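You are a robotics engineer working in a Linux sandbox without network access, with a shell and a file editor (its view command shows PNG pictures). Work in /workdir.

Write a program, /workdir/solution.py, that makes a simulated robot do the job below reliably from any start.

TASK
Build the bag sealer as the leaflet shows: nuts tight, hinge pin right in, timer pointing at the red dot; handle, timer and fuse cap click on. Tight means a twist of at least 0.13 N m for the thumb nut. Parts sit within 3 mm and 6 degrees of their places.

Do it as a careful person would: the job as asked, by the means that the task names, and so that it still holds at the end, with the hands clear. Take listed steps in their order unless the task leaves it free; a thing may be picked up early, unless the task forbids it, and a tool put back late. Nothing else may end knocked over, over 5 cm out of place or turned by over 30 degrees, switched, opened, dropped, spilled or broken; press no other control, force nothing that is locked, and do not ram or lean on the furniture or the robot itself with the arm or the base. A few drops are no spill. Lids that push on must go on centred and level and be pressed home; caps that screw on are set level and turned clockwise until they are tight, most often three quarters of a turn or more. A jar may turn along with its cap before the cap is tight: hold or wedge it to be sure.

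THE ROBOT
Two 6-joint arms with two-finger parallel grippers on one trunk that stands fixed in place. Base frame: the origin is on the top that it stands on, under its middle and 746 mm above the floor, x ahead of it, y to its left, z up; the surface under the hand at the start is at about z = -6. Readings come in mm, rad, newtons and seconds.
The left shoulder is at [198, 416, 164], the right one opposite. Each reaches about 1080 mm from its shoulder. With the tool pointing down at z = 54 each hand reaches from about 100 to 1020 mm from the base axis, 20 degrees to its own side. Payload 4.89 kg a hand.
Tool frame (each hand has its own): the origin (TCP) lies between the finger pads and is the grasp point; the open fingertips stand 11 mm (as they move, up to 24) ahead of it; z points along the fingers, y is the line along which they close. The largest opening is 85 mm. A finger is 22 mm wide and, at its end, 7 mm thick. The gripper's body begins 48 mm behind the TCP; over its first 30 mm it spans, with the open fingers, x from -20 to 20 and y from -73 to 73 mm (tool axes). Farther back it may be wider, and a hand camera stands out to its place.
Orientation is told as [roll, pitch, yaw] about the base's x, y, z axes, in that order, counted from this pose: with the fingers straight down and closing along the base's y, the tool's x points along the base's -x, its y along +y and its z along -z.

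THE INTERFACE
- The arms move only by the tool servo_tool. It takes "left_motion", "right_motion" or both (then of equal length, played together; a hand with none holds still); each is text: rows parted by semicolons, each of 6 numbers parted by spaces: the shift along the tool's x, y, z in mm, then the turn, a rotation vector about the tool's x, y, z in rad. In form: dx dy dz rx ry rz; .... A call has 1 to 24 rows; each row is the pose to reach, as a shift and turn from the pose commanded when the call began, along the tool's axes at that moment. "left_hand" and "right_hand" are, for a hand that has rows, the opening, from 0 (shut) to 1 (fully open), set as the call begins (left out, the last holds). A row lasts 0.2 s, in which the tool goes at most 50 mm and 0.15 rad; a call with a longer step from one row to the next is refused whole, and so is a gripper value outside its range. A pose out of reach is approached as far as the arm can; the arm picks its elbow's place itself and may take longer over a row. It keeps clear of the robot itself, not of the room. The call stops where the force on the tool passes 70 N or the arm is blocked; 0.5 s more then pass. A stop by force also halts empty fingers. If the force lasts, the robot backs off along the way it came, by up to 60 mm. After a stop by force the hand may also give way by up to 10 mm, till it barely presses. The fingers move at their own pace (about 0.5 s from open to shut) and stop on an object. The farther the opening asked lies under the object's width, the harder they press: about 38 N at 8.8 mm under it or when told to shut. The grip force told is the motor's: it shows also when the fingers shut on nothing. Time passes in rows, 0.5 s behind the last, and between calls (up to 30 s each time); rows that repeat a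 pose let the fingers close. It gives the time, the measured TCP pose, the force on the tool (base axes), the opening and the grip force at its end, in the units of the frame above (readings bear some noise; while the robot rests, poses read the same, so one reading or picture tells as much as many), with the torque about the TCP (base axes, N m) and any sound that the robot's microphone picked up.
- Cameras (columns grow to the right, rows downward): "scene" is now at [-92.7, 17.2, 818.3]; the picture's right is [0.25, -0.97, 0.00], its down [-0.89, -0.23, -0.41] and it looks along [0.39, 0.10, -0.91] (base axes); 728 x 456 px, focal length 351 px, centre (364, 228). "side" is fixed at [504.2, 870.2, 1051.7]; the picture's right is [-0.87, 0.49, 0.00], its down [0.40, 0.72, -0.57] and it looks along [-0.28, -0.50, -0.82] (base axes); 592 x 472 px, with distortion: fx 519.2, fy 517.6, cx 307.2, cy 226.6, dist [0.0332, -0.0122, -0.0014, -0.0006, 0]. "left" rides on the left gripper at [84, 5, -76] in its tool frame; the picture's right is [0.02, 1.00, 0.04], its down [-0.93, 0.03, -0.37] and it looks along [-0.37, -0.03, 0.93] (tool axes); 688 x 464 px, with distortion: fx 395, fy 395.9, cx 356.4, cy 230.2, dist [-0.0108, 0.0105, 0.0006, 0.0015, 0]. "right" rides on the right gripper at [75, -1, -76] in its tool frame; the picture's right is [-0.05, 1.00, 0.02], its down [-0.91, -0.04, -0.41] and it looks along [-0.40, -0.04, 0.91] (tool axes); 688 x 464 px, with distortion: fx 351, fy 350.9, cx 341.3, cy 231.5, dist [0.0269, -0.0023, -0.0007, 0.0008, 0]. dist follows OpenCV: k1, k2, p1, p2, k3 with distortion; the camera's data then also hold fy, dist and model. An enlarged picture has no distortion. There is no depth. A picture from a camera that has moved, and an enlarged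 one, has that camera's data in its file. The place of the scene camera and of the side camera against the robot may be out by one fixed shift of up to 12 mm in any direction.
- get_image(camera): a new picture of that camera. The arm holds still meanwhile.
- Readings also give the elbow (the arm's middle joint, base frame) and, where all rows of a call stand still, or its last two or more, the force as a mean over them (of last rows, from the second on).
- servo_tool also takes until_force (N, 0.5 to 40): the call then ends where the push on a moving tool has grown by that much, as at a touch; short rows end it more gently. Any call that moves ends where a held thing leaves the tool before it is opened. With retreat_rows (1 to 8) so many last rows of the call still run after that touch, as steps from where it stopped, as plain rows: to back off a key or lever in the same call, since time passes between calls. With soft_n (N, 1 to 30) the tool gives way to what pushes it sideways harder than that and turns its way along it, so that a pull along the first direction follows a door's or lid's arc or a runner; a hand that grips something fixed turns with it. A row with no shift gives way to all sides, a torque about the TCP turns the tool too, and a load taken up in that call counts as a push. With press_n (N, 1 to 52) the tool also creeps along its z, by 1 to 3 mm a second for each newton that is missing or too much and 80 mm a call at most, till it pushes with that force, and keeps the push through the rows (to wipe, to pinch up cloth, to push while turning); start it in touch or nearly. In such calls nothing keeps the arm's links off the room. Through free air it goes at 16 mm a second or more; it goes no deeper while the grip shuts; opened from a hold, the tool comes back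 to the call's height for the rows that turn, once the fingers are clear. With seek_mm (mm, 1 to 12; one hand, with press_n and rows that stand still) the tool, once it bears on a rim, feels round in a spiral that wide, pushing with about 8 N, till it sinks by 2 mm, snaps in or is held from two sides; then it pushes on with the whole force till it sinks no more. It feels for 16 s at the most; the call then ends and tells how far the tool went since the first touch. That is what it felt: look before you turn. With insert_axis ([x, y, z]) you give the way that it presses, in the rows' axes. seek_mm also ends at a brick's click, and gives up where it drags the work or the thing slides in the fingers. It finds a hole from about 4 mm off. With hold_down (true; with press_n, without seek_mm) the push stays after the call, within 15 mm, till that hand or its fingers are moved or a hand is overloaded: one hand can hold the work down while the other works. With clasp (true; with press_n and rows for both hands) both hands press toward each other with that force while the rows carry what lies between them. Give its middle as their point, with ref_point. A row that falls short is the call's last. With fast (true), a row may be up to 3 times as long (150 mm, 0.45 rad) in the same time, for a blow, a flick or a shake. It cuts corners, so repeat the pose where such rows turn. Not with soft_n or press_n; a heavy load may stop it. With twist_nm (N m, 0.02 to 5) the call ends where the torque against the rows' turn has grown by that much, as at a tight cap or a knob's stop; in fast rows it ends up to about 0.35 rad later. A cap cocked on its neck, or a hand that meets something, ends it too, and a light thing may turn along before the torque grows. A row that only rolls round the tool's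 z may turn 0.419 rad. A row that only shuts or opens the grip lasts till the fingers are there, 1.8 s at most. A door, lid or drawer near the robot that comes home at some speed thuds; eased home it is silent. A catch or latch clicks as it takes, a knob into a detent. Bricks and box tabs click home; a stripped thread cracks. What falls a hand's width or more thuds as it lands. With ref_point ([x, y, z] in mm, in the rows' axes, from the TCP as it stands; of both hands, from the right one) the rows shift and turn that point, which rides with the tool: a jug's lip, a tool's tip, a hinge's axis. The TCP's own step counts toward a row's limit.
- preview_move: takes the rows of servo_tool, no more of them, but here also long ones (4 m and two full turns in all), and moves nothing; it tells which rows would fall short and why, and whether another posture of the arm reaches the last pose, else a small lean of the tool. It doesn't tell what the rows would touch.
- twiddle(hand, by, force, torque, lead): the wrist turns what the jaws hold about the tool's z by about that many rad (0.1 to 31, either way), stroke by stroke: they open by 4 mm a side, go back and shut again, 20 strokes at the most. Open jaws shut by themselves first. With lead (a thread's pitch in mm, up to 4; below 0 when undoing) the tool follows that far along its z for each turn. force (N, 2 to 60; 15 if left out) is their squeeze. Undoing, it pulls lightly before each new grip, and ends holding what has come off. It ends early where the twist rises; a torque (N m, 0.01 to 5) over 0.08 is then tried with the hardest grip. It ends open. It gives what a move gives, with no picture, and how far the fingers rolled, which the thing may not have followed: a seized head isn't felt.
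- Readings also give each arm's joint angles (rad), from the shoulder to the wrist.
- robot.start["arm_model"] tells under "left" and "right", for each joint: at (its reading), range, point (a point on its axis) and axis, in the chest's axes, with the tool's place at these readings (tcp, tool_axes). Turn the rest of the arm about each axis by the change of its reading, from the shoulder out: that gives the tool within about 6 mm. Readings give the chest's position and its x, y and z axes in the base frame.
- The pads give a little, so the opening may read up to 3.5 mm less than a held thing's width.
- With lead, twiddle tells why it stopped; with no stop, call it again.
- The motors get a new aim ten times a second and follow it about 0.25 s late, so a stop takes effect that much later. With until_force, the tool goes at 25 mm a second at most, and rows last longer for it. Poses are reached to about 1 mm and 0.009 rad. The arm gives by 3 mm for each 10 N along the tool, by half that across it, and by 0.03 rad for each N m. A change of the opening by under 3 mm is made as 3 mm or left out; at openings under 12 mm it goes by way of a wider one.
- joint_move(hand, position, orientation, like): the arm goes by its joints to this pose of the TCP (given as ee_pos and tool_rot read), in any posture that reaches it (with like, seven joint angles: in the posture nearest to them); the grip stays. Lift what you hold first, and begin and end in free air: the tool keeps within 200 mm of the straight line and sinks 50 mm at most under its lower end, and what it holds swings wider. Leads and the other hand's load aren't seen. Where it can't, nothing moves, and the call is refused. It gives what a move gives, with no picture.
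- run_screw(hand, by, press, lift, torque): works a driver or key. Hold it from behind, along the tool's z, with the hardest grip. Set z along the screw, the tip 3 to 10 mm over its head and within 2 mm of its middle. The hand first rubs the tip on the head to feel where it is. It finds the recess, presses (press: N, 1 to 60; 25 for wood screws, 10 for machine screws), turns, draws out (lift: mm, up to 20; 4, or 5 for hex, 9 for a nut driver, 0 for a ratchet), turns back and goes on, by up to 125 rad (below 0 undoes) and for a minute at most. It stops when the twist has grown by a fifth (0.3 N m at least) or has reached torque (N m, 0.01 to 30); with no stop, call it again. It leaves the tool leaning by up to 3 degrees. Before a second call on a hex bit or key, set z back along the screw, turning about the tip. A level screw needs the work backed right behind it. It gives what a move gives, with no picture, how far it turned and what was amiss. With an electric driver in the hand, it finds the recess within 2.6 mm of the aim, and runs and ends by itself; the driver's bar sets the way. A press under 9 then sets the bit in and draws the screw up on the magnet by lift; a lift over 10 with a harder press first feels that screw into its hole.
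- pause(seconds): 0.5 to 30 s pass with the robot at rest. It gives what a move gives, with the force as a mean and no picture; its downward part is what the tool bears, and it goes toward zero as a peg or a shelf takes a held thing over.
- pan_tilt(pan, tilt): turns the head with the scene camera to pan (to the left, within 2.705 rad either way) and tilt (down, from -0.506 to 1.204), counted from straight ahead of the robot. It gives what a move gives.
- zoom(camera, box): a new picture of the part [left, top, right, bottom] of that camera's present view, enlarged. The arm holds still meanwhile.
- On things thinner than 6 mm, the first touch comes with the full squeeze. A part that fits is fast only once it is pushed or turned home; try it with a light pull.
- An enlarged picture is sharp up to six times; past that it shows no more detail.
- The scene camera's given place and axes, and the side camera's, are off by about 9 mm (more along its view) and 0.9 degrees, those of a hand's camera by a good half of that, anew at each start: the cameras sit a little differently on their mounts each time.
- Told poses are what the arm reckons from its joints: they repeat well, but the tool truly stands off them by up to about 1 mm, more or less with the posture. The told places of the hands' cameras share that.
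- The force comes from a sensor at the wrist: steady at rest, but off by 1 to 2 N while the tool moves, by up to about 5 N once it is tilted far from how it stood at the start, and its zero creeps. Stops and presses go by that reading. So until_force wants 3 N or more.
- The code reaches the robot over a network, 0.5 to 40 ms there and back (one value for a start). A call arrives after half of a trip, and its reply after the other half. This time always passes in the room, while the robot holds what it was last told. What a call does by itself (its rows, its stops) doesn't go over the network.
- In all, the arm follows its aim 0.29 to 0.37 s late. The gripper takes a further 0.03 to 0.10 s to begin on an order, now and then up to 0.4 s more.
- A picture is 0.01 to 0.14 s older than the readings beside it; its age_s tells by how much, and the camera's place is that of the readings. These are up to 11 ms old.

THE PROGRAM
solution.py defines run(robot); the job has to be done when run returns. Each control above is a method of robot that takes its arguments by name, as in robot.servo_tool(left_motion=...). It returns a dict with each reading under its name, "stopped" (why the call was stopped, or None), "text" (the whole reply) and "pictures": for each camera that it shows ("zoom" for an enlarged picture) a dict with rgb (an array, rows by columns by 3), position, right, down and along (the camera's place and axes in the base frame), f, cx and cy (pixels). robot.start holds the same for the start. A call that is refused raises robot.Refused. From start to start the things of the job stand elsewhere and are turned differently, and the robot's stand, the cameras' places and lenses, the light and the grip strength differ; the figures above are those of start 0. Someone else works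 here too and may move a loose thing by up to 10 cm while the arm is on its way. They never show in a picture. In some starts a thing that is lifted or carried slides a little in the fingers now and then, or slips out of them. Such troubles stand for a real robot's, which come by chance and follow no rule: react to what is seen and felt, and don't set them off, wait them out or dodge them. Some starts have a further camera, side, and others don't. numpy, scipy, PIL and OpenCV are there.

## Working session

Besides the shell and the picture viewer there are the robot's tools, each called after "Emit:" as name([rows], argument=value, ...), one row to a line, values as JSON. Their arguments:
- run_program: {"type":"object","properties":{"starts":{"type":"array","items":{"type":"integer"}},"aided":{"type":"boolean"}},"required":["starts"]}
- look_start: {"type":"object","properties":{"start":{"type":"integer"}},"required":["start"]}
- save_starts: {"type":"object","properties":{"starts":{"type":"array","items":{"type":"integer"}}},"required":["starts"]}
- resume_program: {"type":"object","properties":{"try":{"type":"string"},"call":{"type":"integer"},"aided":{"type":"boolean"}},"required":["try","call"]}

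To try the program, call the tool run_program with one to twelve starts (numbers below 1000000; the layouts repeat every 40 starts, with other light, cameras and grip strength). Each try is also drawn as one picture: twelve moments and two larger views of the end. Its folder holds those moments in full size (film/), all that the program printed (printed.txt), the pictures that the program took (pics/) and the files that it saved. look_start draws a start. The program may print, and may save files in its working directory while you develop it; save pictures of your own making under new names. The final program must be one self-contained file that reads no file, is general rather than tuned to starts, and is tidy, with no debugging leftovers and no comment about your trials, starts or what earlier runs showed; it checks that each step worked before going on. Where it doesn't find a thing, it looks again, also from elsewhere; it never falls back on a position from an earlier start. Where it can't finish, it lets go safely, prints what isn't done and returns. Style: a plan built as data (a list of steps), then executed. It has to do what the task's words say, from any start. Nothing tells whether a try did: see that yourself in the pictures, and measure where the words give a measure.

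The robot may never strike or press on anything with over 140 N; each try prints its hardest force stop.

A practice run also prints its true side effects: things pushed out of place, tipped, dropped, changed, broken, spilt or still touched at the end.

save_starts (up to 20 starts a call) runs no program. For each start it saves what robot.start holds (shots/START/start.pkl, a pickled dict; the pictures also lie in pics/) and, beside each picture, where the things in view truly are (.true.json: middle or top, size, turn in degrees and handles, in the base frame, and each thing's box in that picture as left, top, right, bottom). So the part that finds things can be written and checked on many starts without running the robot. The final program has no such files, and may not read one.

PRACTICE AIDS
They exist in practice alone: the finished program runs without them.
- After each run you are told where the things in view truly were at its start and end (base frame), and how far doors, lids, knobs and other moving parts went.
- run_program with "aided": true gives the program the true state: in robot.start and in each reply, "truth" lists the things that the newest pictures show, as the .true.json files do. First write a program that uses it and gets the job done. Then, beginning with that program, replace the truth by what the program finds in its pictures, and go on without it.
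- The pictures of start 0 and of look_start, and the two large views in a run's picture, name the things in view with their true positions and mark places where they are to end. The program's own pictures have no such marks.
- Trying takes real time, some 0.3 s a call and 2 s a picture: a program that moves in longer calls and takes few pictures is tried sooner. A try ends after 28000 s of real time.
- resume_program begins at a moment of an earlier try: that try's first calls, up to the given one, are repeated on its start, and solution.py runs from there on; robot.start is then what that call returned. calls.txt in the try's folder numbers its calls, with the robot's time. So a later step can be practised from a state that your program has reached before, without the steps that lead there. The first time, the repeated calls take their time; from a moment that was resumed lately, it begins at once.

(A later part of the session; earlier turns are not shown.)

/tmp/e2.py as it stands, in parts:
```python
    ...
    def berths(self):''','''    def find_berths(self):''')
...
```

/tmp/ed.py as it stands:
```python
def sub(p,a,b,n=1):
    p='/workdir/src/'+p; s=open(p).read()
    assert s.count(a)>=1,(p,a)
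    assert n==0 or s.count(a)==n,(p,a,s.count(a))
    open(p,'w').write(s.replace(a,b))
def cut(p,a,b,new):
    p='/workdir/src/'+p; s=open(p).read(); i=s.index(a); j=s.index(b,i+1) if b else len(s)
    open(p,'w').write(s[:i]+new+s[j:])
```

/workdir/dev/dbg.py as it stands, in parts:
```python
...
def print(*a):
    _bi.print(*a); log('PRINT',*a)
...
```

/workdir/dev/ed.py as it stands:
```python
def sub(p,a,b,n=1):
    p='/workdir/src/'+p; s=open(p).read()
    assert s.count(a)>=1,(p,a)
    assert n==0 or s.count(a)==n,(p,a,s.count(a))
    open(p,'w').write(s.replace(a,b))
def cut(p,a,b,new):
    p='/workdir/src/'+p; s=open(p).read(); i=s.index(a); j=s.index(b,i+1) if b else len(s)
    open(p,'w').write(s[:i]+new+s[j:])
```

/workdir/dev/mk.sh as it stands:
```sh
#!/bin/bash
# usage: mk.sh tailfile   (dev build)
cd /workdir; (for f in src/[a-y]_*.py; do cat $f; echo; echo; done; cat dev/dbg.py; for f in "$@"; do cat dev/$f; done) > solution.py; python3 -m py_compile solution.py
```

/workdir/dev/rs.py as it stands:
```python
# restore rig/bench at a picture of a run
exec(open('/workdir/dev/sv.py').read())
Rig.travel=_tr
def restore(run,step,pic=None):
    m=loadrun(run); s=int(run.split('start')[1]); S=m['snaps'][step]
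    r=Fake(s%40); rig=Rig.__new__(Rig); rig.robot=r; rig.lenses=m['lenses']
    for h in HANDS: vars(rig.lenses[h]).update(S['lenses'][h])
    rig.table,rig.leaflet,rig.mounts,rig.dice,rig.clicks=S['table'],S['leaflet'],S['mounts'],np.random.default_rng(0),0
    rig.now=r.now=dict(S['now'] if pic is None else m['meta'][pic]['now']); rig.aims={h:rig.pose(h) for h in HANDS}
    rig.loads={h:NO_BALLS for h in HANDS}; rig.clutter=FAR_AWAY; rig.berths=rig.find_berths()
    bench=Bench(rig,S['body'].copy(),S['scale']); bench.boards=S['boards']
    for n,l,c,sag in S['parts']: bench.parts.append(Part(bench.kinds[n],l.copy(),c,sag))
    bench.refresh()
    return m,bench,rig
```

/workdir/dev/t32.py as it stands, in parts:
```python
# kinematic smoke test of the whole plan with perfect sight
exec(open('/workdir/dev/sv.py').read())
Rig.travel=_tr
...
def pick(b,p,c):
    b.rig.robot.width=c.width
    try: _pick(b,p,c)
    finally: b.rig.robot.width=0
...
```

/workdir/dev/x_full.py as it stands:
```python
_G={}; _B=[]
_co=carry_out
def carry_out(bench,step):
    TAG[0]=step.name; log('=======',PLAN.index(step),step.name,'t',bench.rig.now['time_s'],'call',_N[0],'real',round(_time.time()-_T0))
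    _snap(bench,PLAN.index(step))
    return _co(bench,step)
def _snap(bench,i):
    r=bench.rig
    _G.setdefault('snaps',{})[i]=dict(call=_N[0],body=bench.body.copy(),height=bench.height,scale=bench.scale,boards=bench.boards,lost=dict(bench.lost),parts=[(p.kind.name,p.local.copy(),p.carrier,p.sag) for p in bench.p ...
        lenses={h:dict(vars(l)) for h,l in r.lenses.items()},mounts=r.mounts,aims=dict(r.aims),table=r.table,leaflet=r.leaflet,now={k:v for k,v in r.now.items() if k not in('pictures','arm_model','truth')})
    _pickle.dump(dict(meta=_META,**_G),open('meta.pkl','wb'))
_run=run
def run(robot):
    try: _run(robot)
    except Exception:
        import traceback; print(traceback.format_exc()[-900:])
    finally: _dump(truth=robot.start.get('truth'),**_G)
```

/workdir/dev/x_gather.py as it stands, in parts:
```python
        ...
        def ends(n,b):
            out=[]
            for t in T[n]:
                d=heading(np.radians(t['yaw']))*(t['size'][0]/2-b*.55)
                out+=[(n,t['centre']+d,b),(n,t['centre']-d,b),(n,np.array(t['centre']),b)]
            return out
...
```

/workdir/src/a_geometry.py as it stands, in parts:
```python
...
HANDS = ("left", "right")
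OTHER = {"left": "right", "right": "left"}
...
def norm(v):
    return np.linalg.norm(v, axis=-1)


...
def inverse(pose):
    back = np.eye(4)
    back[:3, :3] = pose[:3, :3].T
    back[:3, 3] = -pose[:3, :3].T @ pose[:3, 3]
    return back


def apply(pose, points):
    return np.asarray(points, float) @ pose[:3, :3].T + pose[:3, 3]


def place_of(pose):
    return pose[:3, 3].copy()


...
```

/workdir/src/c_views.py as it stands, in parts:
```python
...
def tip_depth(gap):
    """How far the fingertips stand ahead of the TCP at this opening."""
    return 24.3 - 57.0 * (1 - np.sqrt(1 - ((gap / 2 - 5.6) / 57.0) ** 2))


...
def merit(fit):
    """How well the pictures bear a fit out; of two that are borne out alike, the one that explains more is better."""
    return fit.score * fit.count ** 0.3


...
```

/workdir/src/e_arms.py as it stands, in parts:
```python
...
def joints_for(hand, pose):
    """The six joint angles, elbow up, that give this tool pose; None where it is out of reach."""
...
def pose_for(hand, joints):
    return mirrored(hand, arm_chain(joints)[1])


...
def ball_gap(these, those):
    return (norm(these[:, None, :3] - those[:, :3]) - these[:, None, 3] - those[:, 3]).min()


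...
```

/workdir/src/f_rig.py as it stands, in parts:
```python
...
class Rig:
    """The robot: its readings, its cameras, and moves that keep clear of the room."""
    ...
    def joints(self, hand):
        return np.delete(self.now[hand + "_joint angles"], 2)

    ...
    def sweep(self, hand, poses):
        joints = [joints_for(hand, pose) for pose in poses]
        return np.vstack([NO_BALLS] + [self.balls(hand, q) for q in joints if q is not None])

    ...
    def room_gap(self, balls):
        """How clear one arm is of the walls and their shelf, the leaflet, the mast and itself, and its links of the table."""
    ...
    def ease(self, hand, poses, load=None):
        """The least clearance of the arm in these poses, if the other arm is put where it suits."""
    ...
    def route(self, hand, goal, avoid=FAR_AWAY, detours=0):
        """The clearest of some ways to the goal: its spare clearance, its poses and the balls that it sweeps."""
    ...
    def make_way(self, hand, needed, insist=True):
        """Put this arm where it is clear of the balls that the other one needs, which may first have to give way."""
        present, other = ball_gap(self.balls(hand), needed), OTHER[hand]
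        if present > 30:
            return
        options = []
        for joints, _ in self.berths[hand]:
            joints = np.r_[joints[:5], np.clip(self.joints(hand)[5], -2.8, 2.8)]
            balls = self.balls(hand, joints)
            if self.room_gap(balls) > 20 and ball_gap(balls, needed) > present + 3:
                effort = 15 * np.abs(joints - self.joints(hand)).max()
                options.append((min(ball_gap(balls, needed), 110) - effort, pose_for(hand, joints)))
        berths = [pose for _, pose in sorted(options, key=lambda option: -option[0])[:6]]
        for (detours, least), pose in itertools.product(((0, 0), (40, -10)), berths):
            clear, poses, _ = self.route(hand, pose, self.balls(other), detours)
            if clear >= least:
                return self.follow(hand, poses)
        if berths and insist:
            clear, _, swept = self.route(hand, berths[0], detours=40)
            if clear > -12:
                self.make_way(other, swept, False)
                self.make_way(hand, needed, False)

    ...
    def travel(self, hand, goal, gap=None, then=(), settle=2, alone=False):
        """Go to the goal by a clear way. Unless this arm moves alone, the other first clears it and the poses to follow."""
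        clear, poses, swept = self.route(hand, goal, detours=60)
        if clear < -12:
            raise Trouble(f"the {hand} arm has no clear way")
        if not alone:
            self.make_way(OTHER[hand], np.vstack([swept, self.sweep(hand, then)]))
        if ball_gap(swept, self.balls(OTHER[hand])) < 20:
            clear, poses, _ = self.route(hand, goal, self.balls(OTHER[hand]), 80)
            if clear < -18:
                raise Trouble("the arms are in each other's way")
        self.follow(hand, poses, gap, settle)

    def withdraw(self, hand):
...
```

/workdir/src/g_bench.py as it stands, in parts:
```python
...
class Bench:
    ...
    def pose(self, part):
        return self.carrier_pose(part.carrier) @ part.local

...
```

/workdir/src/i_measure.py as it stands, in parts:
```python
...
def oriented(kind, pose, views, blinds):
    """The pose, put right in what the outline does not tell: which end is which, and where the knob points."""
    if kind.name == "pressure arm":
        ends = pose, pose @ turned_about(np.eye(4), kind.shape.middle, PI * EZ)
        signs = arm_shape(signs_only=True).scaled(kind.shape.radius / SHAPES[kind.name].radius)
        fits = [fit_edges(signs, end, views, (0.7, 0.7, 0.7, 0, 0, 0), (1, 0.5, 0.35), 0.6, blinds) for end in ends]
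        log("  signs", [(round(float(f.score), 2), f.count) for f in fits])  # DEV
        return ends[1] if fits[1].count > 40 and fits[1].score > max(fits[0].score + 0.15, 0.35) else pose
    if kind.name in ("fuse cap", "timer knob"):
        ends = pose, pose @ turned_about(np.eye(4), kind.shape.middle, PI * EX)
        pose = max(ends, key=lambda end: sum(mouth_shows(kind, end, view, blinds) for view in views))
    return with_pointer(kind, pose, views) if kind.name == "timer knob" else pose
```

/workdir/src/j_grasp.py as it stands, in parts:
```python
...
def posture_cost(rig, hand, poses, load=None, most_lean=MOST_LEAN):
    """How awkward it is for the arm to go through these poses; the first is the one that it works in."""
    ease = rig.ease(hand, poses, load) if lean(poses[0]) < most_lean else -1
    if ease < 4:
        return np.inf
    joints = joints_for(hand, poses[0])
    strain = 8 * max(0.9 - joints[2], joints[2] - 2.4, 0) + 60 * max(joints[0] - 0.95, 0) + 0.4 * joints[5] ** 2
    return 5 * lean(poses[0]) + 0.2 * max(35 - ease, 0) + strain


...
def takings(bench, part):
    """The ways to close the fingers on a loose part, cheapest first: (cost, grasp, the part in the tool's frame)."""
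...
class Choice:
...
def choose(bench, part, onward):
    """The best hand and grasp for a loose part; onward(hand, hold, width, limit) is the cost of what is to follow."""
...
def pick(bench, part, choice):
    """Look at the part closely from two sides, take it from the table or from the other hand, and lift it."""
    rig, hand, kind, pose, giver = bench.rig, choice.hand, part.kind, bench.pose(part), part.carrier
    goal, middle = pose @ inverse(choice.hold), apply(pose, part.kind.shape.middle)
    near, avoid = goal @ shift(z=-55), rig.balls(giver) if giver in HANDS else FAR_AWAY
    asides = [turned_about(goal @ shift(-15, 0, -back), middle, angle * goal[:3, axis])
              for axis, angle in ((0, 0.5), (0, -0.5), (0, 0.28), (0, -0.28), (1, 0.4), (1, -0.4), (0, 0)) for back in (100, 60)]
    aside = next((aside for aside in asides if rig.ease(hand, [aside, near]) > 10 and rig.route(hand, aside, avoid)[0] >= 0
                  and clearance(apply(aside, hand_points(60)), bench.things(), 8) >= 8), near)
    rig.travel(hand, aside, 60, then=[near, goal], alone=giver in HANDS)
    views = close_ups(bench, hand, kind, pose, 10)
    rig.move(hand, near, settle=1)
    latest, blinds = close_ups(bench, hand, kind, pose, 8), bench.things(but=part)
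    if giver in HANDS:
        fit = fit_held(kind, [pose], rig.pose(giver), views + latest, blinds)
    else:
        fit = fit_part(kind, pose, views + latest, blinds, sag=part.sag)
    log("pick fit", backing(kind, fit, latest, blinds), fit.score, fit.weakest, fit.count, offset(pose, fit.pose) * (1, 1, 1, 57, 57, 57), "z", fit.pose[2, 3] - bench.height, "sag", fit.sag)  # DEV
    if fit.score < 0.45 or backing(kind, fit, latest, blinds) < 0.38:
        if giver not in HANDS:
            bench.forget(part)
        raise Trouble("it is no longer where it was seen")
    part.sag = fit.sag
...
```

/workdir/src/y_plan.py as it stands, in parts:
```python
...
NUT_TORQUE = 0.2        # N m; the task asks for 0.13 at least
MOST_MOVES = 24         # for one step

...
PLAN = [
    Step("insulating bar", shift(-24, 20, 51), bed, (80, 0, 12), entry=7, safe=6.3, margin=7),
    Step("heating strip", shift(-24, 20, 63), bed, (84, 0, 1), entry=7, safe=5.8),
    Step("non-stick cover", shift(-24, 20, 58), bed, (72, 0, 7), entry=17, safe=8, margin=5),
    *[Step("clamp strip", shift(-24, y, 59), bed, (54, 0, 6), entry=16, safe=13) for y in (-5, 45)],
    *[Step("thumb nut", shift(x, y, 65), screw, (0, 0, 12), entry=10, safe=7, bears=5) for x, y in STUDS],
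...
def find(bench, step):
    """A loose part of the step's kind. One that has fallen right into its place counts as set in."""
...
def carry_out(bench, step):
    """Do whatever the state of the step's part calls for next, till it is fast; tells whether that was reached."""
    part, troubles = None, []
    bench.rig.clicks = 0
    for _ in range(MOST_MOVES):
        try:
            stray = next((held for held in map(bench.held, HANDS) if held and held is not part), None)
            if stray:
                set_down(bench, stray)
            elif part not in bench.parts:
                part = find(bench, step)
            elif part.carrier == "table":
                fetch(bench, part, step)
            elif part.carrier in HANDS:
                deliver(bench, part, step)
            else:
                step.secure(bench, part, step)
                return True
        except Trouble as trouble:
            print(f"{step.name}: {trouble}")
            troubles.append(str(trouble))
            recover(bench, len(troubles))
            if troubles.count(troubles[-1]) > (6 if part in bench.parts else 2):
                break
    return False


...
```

```bash
cd /workdir/dev; python3 - <<'E'
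import sys; sys.path.insert(0,'/workdir/dev')
from ed import *
sub('i_measure.py','return ends[1] if fits[1].count > 40 and fits[1].score > max(fits[0].score + 0.15, 0.35) else pose','return ends[1] if fits[1].count > 40 and fits[1].score > 0.35 and merit(fits[1]) > 1.6 * merit(fits[0]) else pose')
E
cat ../src/e_arms.py | sed -n '55,135p'; cat fake.py; cat t32.py; cat > t54.py <<'E'
exec(open('/workdir/dev/rs.py').read())
m,b,rig=restore('021_start436',7)
part=find(b,PLAN[7]); ch=choose(b,part,partial(seating,b,PLAN[7])); print(ch.cost,ch.hand,place_of(b.pose(part)))
def tr(self,hand,goal,gap=None,then=(),**k):
    print('goal',place_of(goal),joints_for(hand,goal),self.ease(hand,[goal,*then]))
    clear,poses,swept=self.route(hand,goal,detours=60); print('route',clear,len(poses))
    for j,balls in self.berths[OTHER[hand]]:
        print(j[:3],round(ball_gap(swept,balls)),round(ball_gap(self.sweep(hand,[goal]),balls)),round(ball_gap(self.sweep(hand,then),balls)),round(self.route(hand,goal,balls,20)[0]) if ball_gap(self.sweep(hand,[goal]),balls)>0 else '')
    raise SystemExit
Rig.travel=tr
pick(b,part,ch)
E
python3 t54.py
```

```text
NO_BALLS = np.zeros((0, 4))
LINK_BALLS = (4, 4, 9, 4, 9, 4, 3, 5)
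TRUNK_BALLS = sum(LINK_BALLS[:3])
HAND_BALLS = sum(LINK_BALLS[:6])


def arm_balls(hand, joints, extras):
    """Balls (x, y, z, radius) that cover the arm, and the extras that are given in the tool's frame."""
    links, tool = arm_chain(joints)
    balls = np.vstack([np.linspace([*a, r], [*b, r], n) for (a, b, r), n in zip(links, LINK_BALLS)])
    if hand == "left":
        balls[:, 1] *= -1
    return np.vstack([balls, np.c_[apply(mirrored(hand, tool), extras[:, :3]), extras[:, 3]]])


def ball_gap(these, those):
    return (norm(these[:, None, :3] - those[:, :3]) - these[:, None, 3] - those[:, 3]).min()


def solid_gap(balls, planes, pose):
    local = apply(inverse(pose), balls[:, :3])
    return ((local @ planes[:, :3].T + planes[:, 3]).max(1) - balls[:, 3]).min()


TABLE_DEPTH, TABLE_WIDTH = 800.0, 1400.0
LEAFLET_STAND = Shape().solid([(x, y, z) for y in (-215, 215) for x, z in ((-8, 0), (148, 274), (195, 274), (195, 0))])


def plan_grid(xs, ys, step, z):
    x, y = np.meshgrid(np.arange(*xs, step), np.arange(*ys, step), indexing="ij")
    return np.stack([x, y, np.full(x.shape, float(z))], -1)


def warmth(colours):
    return np.log((colours[..., 0] + 8) / (colours[..., 2] + 8))


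def find_table(view):
    """The table's pose, with its origin in the middle of the edge at the back wall."""
    step = 8.0
    grid = plan_grid((-480, 1120), (-1200, 1200), step, -5)
    seen = view.sees(grid).astype(np.float32)
    warm = warmth(sample(view.tones(1), view.project(grid))).astype(np.float32)
    middle = (np.abs(grid[..., 0] - 300) < 300) & (np.abs(grid[..., 1]) < 500)
    around = (np.abs(grid[..., 0] - 330) > 560) | (np.abs(grid[..., 1]) > 900)
    divide = np.mean([np.median(warm[(seen > 0) & where]) for where in (middle, around)])
    best = (-np.inf, None)
    for yaw in np.radians(np.arange(-26, 26.5, 1.0)):
        pose = level((320, 0, -5), yaw)
        local = plan_grid((-640, 640), (-1040, 1040), step, 0)
        cells = (apply(pose, local) - grid[0, 0])[..., 1::-1] / step
        tone, valid = sample(warm, cells), sample(seen, cells)
        size = int(TABLE_DEPTH / step), int(TABLE_WIDTH / step)
        wood = np.clip(tone - divide, -0.15, 0.15) * valid
        score = 0.25 * np.prod(size) * ndimage.uniform_filter(wood, size, mode="constant")
        for axis in (0, 1):
            rise = np.clip(np.roll(tone, -2, axis) - np.roll(tone, 2, axis), -0.5, 0.5)
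            rise *= np.roll(valid, -2, axis) * np.roll(valid, 2, axis)
            rise = ndimage.uniform_filter1d(rise, size[1 - axis], 1 - axis, mode="constant") * size[1 - axis]
            score = score + np.roll(rise, size[axis] // 2, axis) - np.roll(rise, -(size[axis] // 2), axis)
        score[(np.abs(local[..., 0]) > 200) | (np.abs(local[..., 1]) > 300)] = 0
        cell = np.unravel_index(score.argmax(), score.shape)
        if score[cell] > best[0]:
            best = score[cell], pose @ shift(*local[cell]) @ shift(TABLE_DEPTH / 2)
    return best[1]


def find_leaflet(view, table):
    """The leaflet's pose, with its origin in the middle of its lower edge: a pale sheet on the wood."""
    rim = [((x, y, 5 + 1.52 * x), (0, np.sign(y), 0)) for y in (-210, 210) for x in range(0, 60, 4)]
    rim += [((0, y, 5), (-0.6, 0, -0.8)) for y in range(-200, 201, 10)]
    points, outward = np.array(rim, float).transpose(1, 0, 2)
    poses = [table @ level((x, y, 0), yaw) for x in range(-270, -130, 5) for y in range(-200, 201, 8)
             for yaw in np.radians(np.arange(-7.5, 8, 1.5))]
    pairs = np.array([[apply(pose, points + side * outward) for side in (-5, 7)] for pose in poses])
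    pale = np.log(sample(view.tones(0.7), view.project(pairs))[..., 2] + 8)
    return poses[int(np.clip(pale[:, 0] - pale[:, 1], -0.3, 0.8).sum(1).argmax())]
# kinematic stand-in for the robot (no pictures, no contacts)
class Fake:
    class Refused(Exception): pass
    def __init__(s,n): s.start=loadstart(n); s.now=dict(s.start); s.t=0
    def P(s,h): r=s.now[h+'_tool_rot']; return tool_pose(s.now[h+'_ee_pos'],r[2],r[1],r[0])
    def servo_tool(s,**a):
        s.now=dict(s.now,stopped=None,text='')
        for h in HANDS:
            if h+'_motion' in a:
                rows=np.array([r.split() for r in a[h+'_motion'].split(';')],float); s.t+=0.2*len(rows)+0.5
                assert len(rows)<=24
                last=np.eye(4)
                for r in rows:
                    Q=shift(*r[:3])@turn(r[3:]); d=inverse(last)@Q; last=Q
                    assert norm(place_of(d))<=50 and norm(turn_of(d))<=0.1501,(r,)
                Q=s.P(h)@last; s.now[h+'_ee_pos']=place_of(Q); s.now[h+'_tool_rot']=Rotation.from_matrix((Q@DOWN)[:3,:3]).as_euler('xyz')
                q=joints_for(h,Q); assert q is not None; s.now[h+'_joint angles']=np.insert(q,2,0)
                if h+'_hand' in a: s.now[h+'_finger_gap']=max(85*a[h+'_hand'],getattr(s,'width',0)-1.5)
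        return s.now
    def zoom(s,camera,box): return dict(s.now,pictures={'zoom':s.start['pictures'][camera]})
    def get_image(s,camera): return dict(s.now,pictures={camera:s.start['pictures'][camera]})
_tr=Rig.travel
def _travel(self,hand,goal,*a,**k):
    c=self.route(hand,goal)
    if c[0]<0: print('\n   ROUTE',hand,round(c[0],1),place_of(self.pose(hand)),self.joints(hand),place_of(goal),joints_for(hand,goal),round(self.ease(hand,[goal])))
    return _tr(self,hand,goal,*a,**k)
Rig.travel=_travel
# kinematic smoke test of the whole plan with perfect sight
exec(open('/workdir/dev/sv.py').read())
Rig.travel=_tr
VERB=os.environ.get('V')
def log(*a):
    if VERB and str(a[0]).startswith(('choice','handing')): print(round(time.process_time()),*a)
_fe=fit_edges
def perfect():
    global fit_edges,fit_part,oriented
    fit_edges=lambda shape,pose,*a,**k: Fit(pose.copy(),.8,500,0.,.8)
    fit_part=lambda kind,pose,*a,**k: Fit(pose.copy(),.8,500,0.,.8)
    oriented=lambda k,p,v,b:p
Rig.look=lambda s,*a,**k: type('V',(),dict(pose=np.eye(4),eye=np.random.rand(3)*900))()
Rig.holds=lambda s,h:True
Fake.twiddle=lambda s,**k: dict(s.now,stopped='x',text='torque asked')
_pick=pick
def pick(b,p,c):
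    b.rig.robot.width=c.width
    try: _pick(b,p,c)
    finally: b.rig.robot.width=0
_insp=inspect
def inspect(b,p,s,*a):
    if p.kind.name=='hinge pin' and not hasattr(p,'seen'): p.seen=1; b.put(p,b.seat(s)@shift(z=1.9))
    else: b.put(p,b.seat(s))
    return _insp(b,p,s)
_press=press
def press(b,*a):
    _press(b,*a); b.rig.clicks=1; return 0
for run in (sys.argv[3:] or RUNS[int(sys.argv[1])::int(sys.argv[2])]):
    fit_edges=_fe
    m,b0,V=survey(run); s=int(run.split('start')[1])
    rig=Rig(Fake(s%40)); rig.table=m['table']; rig.leaflet=m["leaflet"]; rig.berths=rig.find_berths(); bench=Bench(rig,m['body'].copy(),m['scale'])
    A=[]
    for t in m['all']:
        if t['name'] in bench.kinds and not any(u['name']==t['name'] and norm(np.array(u['centre'])-t['centre'])<8 for u in A): A.append(t)
    for t in A:
        k=bench.kinds[t['name']]; P=true_pose(bench,t); c=np.array(t['centre'])
        if t['tilt']>45 or k.name=='pressure arm':
            R=[r for y in ([0] if k.round else np.arange(0,PI,PI/30)) for r in rests(k,level(c,y)) if abs(np.degrees(np.arccos(np.clip(r[2,2],-1,1)))-t['tilt'])<45]
            P=best_fit([_fe(k.shape,shift(*c-apply(r,k.shape.middle))@r,[v for v in V if v.inside(c[None])[0]][:2],(2,2,2,.01,.01,.2),(5,3,1.5),4) for r in R]).pose
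        bench.put(Part(k,P),P)
    perfect(); bench.boards.append(rig.clutter); out=[]
    for st in PLAN:
        if not any(p.kind.name==st.name and p.carrier=='table' for p in bench.parts): out.append('-'); continue
        t0=time.time(); t1=rig.robot.t; ok=carry_out(bench,st); out.append(f"{'ok' if ok else 'FAIL'}:{time.time()-t0:.0f}/{rig.robot.t-t1:.0f}")
    clear_hands(rig,bench); print(run,*out,flush=True)
23.381076234385965 right [209.12 394.03  -2.02]
goal [180.41 340.59 111.8 ] [ 1.23  0.6   1.66  2.82  1.54 -1.11] 18.804302282858572
route 3.0000000000000853 21
[-2.3   0.    1.75] 48 48 45 3
[-2.3  -0.3   1.95] 48 48 45 3
[-2.3  -0.25  1.6 ] 48 48 45 3
[-2.3   0.25  1.5 ] 48 48 45 3
[-1.8   0.    1.75] 15 15 -19 -10
[-1.8  -0.3   1.95] 15 15 -19 -10
[-1.8  -0.25  1.6 ] 15 15 -19 -10
[-1.8   0.25  1.5 ] 15 15 -19 -10
[-1.4   0.    1.75] -37 -37 -73 
[-1.4  -0.3   1.95] -37 -37 -73 
[-1.4  -0.25  1.6 ] -37 -37 -73 
[-1.4   0.25  1.5 ] -37 -37 -73 
[-1.    0.    1.75] -71 -71 -63 
[-1.   -0.3   1.95] -71 -71 -63 
[-1.   -0.25  1.6 ] -71 -71 -63 
[-1.    0.25  1.5 ] -71 -71 -63 
[-0.7   0.    1.75] -84 -84 -31 
[-0.7  -0.3   1.95] -84 -84 -31 
[-0.7  -0.25  1.6 ] -84 -84 -31 
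[-0.7   0.25  1.5 ] -84 -84 -31 
[-0.45  0.    1.75] -68 -68 6 
[-0.45 -0.3   1.95] -68 -68 6 
[-0.45  0.25  1.5 ] -68 -68 -6 
[-0.2   0.    1.75] -37 -37 35 
[-0.2  -0.3   1.95] -37 -37 28 
[0.05 0.   1.75] -1 -1 55 
[ 0.05 -0.3   1.95] -1 -1 5 
[0.3  0.   1.75] 26 26 2 1
[ 0.3  -0.3   1.95] -29 26 -41 -4
[ 0.3  -0.25  1.6 ] 23 26 42 1
[0.3  0.25 1.5 ] 8 8 55 -17
[0.6  0.   1.75] -78 48 -36 -15
[ 0.6  -0.3   1.95] -68 -31 -54 
[ 0.6  -0.25  1.6 ] -36 48 -8 -11
[0.6  0.25 1.5 ] -56 45 49 2
```

```bash
cd /workdir/dev; cat > t54.py <<'E'
exec(open('/workdir/dev/rs.py').read())
m,b,rig=restore('021_start436',7)
part=find(b,PLAN[7])
def tr(self,hand,goal,gap=None,then=(),**k):
    print('goal',place_of(goal),joints_for(hand,goal),self.ease(hand,[goal,*then]),'from',self.joints(hand))
    clear,poses,swept=self.route(hand,goal,detours=60); print('route',clear,len(poses))
    for j,balls in self.berths[OTHER[hand]]:
        if ball_gap(self.sweep(hand,[goal]),balls)>10: print(j[:3],round(ball_gap(swept,balls)),round(ball_gap(self.sweep(hand,[goal]),balls)),round(ball_gap(self.sweep(hand,then),balls)),round(self.route(hand,goal,balls,20)[0]))
    raise Trouble
Rig.travel=tr
for cost,g,hold in takings(b,part):
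    if norm(apply(inverse(hold),(0,0,tip_depth(g.width)))-(3.72,4.71,1.5))<0.05 and hold[2,2]<-.99:
        with suppress(Trouble): pick(b,part,Choice(0,'right',hold,g.width,25))
E
python3 t54.py
```

```text
goal [213.08 398.54  78.72] [ 1.22  0.93  0.88  1.82  1.57 -2.77] 4.164670800052718 from [-0.1  -0.3   2.22  1.64  1.1  -2.13]
route 2.9999999999999716 24
[-0.2  -0.3   1.95] -33 19 15 -6
[0.05 0.   1.75] -17 19 19 -6
[0.3  0.   1.75] -63 19 19 -63
[ 0.3  -0.25  1.6 ] -45 19 19 -51
[0.3  0.25 1.5 ] -27 18 18 -29
[0.6  0.25 1.5 ] -76 19 19 -62
goal [213.08 398.54  78.72] [1.22 0.93 0.88 1.82 1.57 0.38] 4.164670800052718 from [-0.1  -0.3   2.22  1.64  1.1  -2.13]
route 3.0 26
[0.3  0.   1.75] -69 17 17 -78
[ 0.3  -0.25  1.6 ] -54 17 17 -44
[0.3  0.25 1.5 ] -23 17 17 -9
[0.6  0.25 1.5 ] -80 19 19 -19
goal [213.08 398.54  78.72] [1.22 0.93 0.88 1.82 1.57 0.38] 4.164670800052733 from [-0.1  -0.3   2.22  1.64  1.1  -2.13]
route 3.0 26
[0.3  0.   1.75] -69 17 17 -30
[ 0.3  -0.25  1.6 ] -54 17 17 -44
[0.3  0.25 1.5 ] -23 17 17 -28
[0.6  0.25 1.5 ] -80 19 19 -55
goal [213.08 398.54  78.72] [ 1.22  0.93  0.88  1.82  1.57 -2.77] 4.164670800052733 from [-0.1  -0.3   2.22  1.64  1.1  -2.13]
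route 2.999999999999943 24
[-0.2  -0.3   1.95] -33 19 15 -13
[0.05 0.   1.75] -17 19 19 -6
[0.3  0.   1.75] -63 19 19 -16
[ 0.3  -0.25  1.6 ] -45 19 19 -35
[0.3  0.25 1.5 ] -27 18 18 -29
[0.6  0.25 1.5 ] -76 19 19 -70
```

```bash
cd /workdir/dev; python3 - <<'E'
import sys; sys.path.insert(0,'/workdir/dev')
from ed import *
sub('f_rig.py','''            if self.room_gap(balls) > 20 and ball_gap(balls, needed) > present + 3:
                effort = 15 * np.abs(joints - self.joints(hand)).max()
                options.append((min(ball_gap(balls, needed), 110) - effort, pose_for(hand, joints)))
''','''            apart, effort = ball_gap(balls, needed), 15 * np.abs(joints - self.joints(hand)).max()
            if self.room_gap(balls) > 20 and apart > present + 3:
                options.append((min(apart, 110) + 3 * min(apart, 25) - effort, pose_for(hand, joints)))
''')
sub('f_rig.py','''        if not alone:
            self.make_way(OTHER[hand], np.vstack([swept, self.sweep(hand, then)]))
''','''        if not alone:
            needed, berths = self.sweep(hand, [goal, *then]), [balls for _, balls in self.berths[OTHER[hand]]]
            if not any(ball_gap(np.vstack([swept, needed]), berth) > 20 for berth in berths):
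                berths = sorted(berths, key=lambda berth: -ball_gap(needed, berth))[:5]
                routes = [(self.route(hand, goal, berth, 30), ball_gap(needed, berth) - 25) for berth in berths]
                clear, poses, swept = max(routes, key=lambda pair: min(pair[0][0], pair[1]))[0]
            self.make_way(OTHER[hand], np.vstack([swept, needed]))
''')
sub('f_rig.py','''        if ball_gap(swept, self.balls(OTHER[hand])) < 20:
            clear''','''        if clear < -12 or ball_gap(swept, self.balls(OTHER[hand])) < 20:
            clear''')
sub('j_grasp.py','''    rig.travel(hand, aside, 60, then=[near, goal], alone=giver in HANDS)
''','''    try:
        rig.travel(hand, aside, 60, then=[near, goal], alone=giver in HANDS)
    except Trouble:
        part.shunned.append(goal)
        raise
''')
sub('j_grasp.py','0.2 * max(35 - ease, 0) + strain','0.2 * max(35 - ease, 0) + 0.5 * max(12 - ease, 0) + strain')
E
cat > t54.py <<'E'
exec(open('/workdir/dev/rs.py').read())
class Done(Exception): pass
def close_ups(*a): raise Done
m,b,rig=restore('021_start436',7)
part=find(b,PLAN[7]); now=dict(rig.now)
for cost,g,hold in takings(b,part):
    if norm(apply(inverse(hold),(0,0,tip_depth(g.width)))-(3.72,4.71,1.5))<0.05 and hold[2,2]<-.99:
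        rig.now=rig.robot.now=dict(now); rig.aims={h:rig.pose(h) for h in HANDS}; t=time.time()
        try: pick(b,part,Choice(0,'right',hold,g.width,25))
        except Done: print('ok',rig.joints('left'),rig.joints('right'),ball_gap(rig.balls('left'),rig.balls('right')),time.time()-t)
        except Trouble as e: print(e,time.time()-t)
E
python3 t54.py
```

```text
ok [0.05 0.   1.75 1.75 1.57 0.55] [ 1.22  0.93  0.88  1.82  1.57 -2.77] 19.436281153096488 3.7921812534332275
ok [0.3  0.25 1.5  1.75 1.57 0.55] [1.22 0.93 0.88 1.82 1.57 0.38] 17.478311823056174 4.173496961593628
the arms are in each other's way 4.091424465179443
ok [0.05 0.   1.75 1.75 1.57 0.55] [ 1.22  0.93  0.88  1.82  1.57 -2.77] 19.436496667087113 3.7279374599456787
```

```bash
cd /workdir; n=$(grep -n "======= 10" runs/021_start414/log.txt | cut -d: -f1); sed -n "$n,\$p" runs/021_start414/log.txt | grep -v "pic \|^hint\|misfit\|  body\|rivals" | grep -v "^   #.*servo [lr] n\|servo hand" | cut -c1-200 | head -60
```

```text
======= 10 fuse cap t 1563.2 call 721 real 3635
choice fuse cap 2.028 left 29 (array([0., 0., 6.]), array([ 0.,  0., -1.]))
pick fit 0.848 0.858 0.843 283 [ 0.61 -0.09  0.75  0.    0.   -0.  ] z 9.073 sag 0.0
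   #729 t=1574.3 servo until_force=4.5 l n=5 p=[327.5,248.5,36.3] r=[0.002,-0.002,0.634] F=[0.2,0.3,0.2] T=[-0.03,0.07,0.04] gap=29.6/0.1 
   #731 t=1577.9 servo until_force=9 l n=4 p=[327.1,248.5,72.3] r=[0.003,-0.002,0.634] F=[0.2,0.7,-0.8] T=[-0.1,0.06,0.03] gap=20.0/30.6 
PRINT fuse cap: it has slipped out of the fingers
find_body right 0.552 775
follow body [-0.66  0.32  0.07  0.    0.    0.01]
EXAMINED fuse cap -> fuse cap 0.665 0.566 285 aside 3.797 low -0.28 up [-1. -0.  0.] sag 0.0 shown True 0.47 [0.64, 0.76]
  ledge 99.0 15.5 [0.79 0.88 0.83]
  ledge 63.0 15.5 [0.   0.24 0.  ]
  ledge 150.0 13.0 [0.   0.23 0.  ]
choice fuse cap 48.085 left 29 (array([ 3.3,  0. , 13.5]), array([ 0.87,  0.  , -0.5 ]))
pick fit 0.807 0.65 0.458 284 [-1.2   0.54  1.28  0.01 -0.   -0.57] z 10.9 sag 0.0
   #754 t=1627.7 servo until_force=4.5 l n=5 p=[342.2,51.2,31.1] r=[0.0,-0.524,-0.447] F=[-0.5,0.1,2.9] T=[0.03,0.05,0.01] gap=29.1/0.0 stopped in row 5 (left hand): the force on the tool changed by a
PRINT fuse cap: the fingers met something beside it
choice fuse cap 52.016 right 29 (array([ 3.3,  0. , -1.5]), array([ 0.87,  0.  , -0.5 ]))
pick fit 0.786 0.755 0.705 283 [ 1.24 -0.39 -0.85 -0.    0.    0.39] z 10.049 sag 0.0
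   #766 t=1659.9 servo until_force=4.5 r n=7 p=[356.1,44.6,31.5] r=[0.002,-0.524,-0.443] F=[-1.2,-2.0,1.7] T=[0.23,0.03,0.15] gap=28.8/0.1 stopped in row 7 (right hand): the force on the tool changed 
PRINT fuse cap: the fingers met something beside it
choice fuse cap 57.293 left 29 (array([1.02, 0.  , 3.  ]), array([ 0.71,  0.  , -0.71]))
pick fit 0.709 0.702 0.56 286 [-0.49 -0.16 -0.45 -0.    0.   -0.12] z 9.597 sag 0.0
   #781 t=1695.3 servo until_force=4.5 l n=7 p=[344.3,49.3,29.5] r=[-0.003,0.785,2.696] F=[-1.5,0.2,2.9] T=[0.08,0.07,0.06] gap=29.1/0.2 stopped in row 6 (left hand): the force on the tool changed by 
PRINT fuse cap: the fingers met something beside it
choice fuse cap 61.327 left 29 (array([ 3.3,  0. , 21. ]), array([ 0.87,  0.  , -0.5 ]))
pick fit 0.831 0.741 0.669 285 [ 0.08  0.12  0.68  0.01 -0.   -0.07] z 10.279 sag 0.0
   #796 t=1732.2 servo until_force=4.5 l n=4 p=[335.3,54.4,31.1] r=[0.0,-0.525,-0.445] F=[-0.8,0.2,3.0] T=[0.03,0.04,0.03] gap=29.1/0.1 stopped in row 4 (left hand): the force on the tool changed by a
PRINT fuse cap: the fingers met something beside it
choice fuse cap 65.789 right 29 (array([3.3, 0. , 1.5]), array([ 0.87,  0.  , -0.5 ]))
pick fit 0.77 0.708 0.631 283 [ 0.39  0.07 -0.19 -0.01  0.    0.25] z 10.088 sag 0.0
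   #808 t=1763.0 servo until_force=4.5 r n=7 p=[352.8,46.6,31.6] r=[-0.002,-0.52,-0.438] F=[-1.1,-0.8,0.6] T=[0.14,0.0,0.11] gap=28.8/0.1 stopped in row 7 (right hand): the force on the tool changed b
PRINT fuse cap: the fingers met something beside it
choice fuse cap 69.876 right 29 (array([ 3.3,  0. , -7.5]), array([ 0.87,  0.  , -0.5 ]))
pick fit 0.752 0.698 0.634 283 [ 0.08 -0.17 -0.21 -0.01  0.01 -0.05] z 9.881 sag 0.0
   #821 t=1794.5 servo until_force=4.5 r n=8 p=[364.1,40.1,25.5] r=[0.001,-0.524,-0.442] F=[-0.5,-0.6,2.3] T=[0.14,0.13,0.13] gap=28.8/0.0 
   #823 t=1798.1 servo until_force=9 r n=5 p=[364.2,39.7,60.0] r=[0.002,-0.524,-0.44] F=[-1.0,-0.9,0.2] T=[0.18,0.01,0.1] gap=20.0/31.4 
  part 0.818 0.721 390 [-0.03  0.09  0.07  0.01 -0.24  0.06] 0.0
  part 0.758 0.665 474 [-0.14 -0.21 -0.32  0.    0.11 -0.  ] 0.0
   #839 t=1820.2 servo until_force=5 r n=13 p=[417.8,-276.7,75.8] r=[0.004,1.051,-1.218] F=[-0.7,-1.3,0.3] T=[0.1,-0.01,-0.08] gap=20.0/32.1 
SET IN fuse cap short 5.251 height 5.398
PUSHED 5.398 0
  part 0.834 0.739 564 [-3.7  -0.48  1.69 -0.24 -0.11  0.1 ] 0.0
   #852 t=1838.3 servo until_force=6 r n=10 p=[412.3,-260.1,113.7] r=[-0.002,0.002,-0.176] F=[0.2,0.2,1.0] T=[-0.01,0.09,0.06] gap=0.0/29.8 stopped in row 10 (right hand): the force on the tool change
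PRESS 60 -0.687 1
  part 0.668 0.648 552 [-0.68  0.23  1.29 -0.   -0.    0.01] 0.0
======= 11 timer knob t 1849.2 call 864 real 3919
choice timer knob 2.331 right 34 (array([0. , 0. , 1.5]), array([ 0.,  0., -1.]))
pick fit 0.808 0.782 0.726 304 [ 1.03 -0.27 -0.14  0.    0.    0.  ] z 8.667 sag 0.0
   #874 t=1867.5 servo until_force=4.5 r n=5 p=[368.3,243.8,31.5] r=[-0.005,0.0,2.459] F=[0.2,-0.8,0.0] T=[0.14,0.09,0.06] gap=34.4/0.0 
   #876 t=1871.8 servo until_force=9 r n=5 p=[368.3,243.7,67.4] r=[-0.005,0.0,2.459] F=[0.2,-0.6,-0.2] T=[0.11,0.08,0.05] gap=25.3/39.3 
  part 0.757 0.708 448 [ 0.21  0.83 -0.04  0.06  0.11 -0.01] 0.0
  part 0.755 0.672 400 [ 0.03 -0.28 -0.2   0.    0.    0.  ] 0.0
   #893 t=1897.2 servo until_force=5 r n=8 p=[373.8,-167.2,81.6] r=[-0.004,-0.002,-1.286] F=[0.2,-0.9,0.4] T=[0.14,0.11,0.05] gap=25.3/39.1 stopped in row 8 (right hand): the force on the tool changed
SET IN timer knob short 0.0 height 1.489
  part 0.803 0.71 612 [-0.29  0.03  0.54 -0.   -0.   -0.24] 0.0
   #906 t=1910.2 servo until_force=6 r n=10 p=[373.4,-167.9,97.0] r=[0.007,0.002,-1.222] F=[-0.3,0.1,1.0] T=[0.02,0.03,0.05] gap=0.0/30.2 stopped in row 10 (right hand): the force on the tool changed 
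PRESS 60 0.389 1
  part 0.76 0.658 592 [-0.48 -0.36  0.94  0.05 -0.   -0.14] 0.0
======= 12 pressure arm t 1922.5 call 922 real 4024
choice pressure arm 19.846 right 28 (array([-30.93,   0.  ,  12.  ]), array([ 0.,  0., -1.]))
```

```bash
cd /workdir/dev; python3 - <<'E'
import sys; sys.path.insert(0,'/workdir/dev')
from ed import *
sub('y_plan.py','MOST_MOVES = 24 ','MOST_MOVES = 32 ')
sub('y_plan.py','(6 if part in bench.parts else 2)','(9 if part in bench.parts else 2)')
E
timeout 550 python3 -u t32.py 0 1 012_start132 011_start17 2>&1 | tail; ./mk.sh x_full.py; ls -la ../solution.py; df -h /workdir | tail -1; du -sh ../runs
```

```text
012_start132 ok:0/21 ok:1/42 ok:1/46 ok:0/26 ok:0/27 ok:1/27 ok:1/29 ok:8/62 ok:2/31 ok:3/33 ok:3/44 ok:1/45 ok:2/62 ok:1/53 ok:1/42
011_start17 ok:1/33 ok:1/31 ok:1/62 ok:0/27 ok:0/20 ok:8/54 ok:2/36 ok:2/31 ok:1/32 ok:5/30 ok:5/35 ok:1/44 ok:1/39 ok:1/49 ok:4/37
-rw-r--r-- 1 agent agent 128695 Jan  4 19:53 ../solution.py
/dev/vda        252G   15G   68G  18% /
13G	../runs
```

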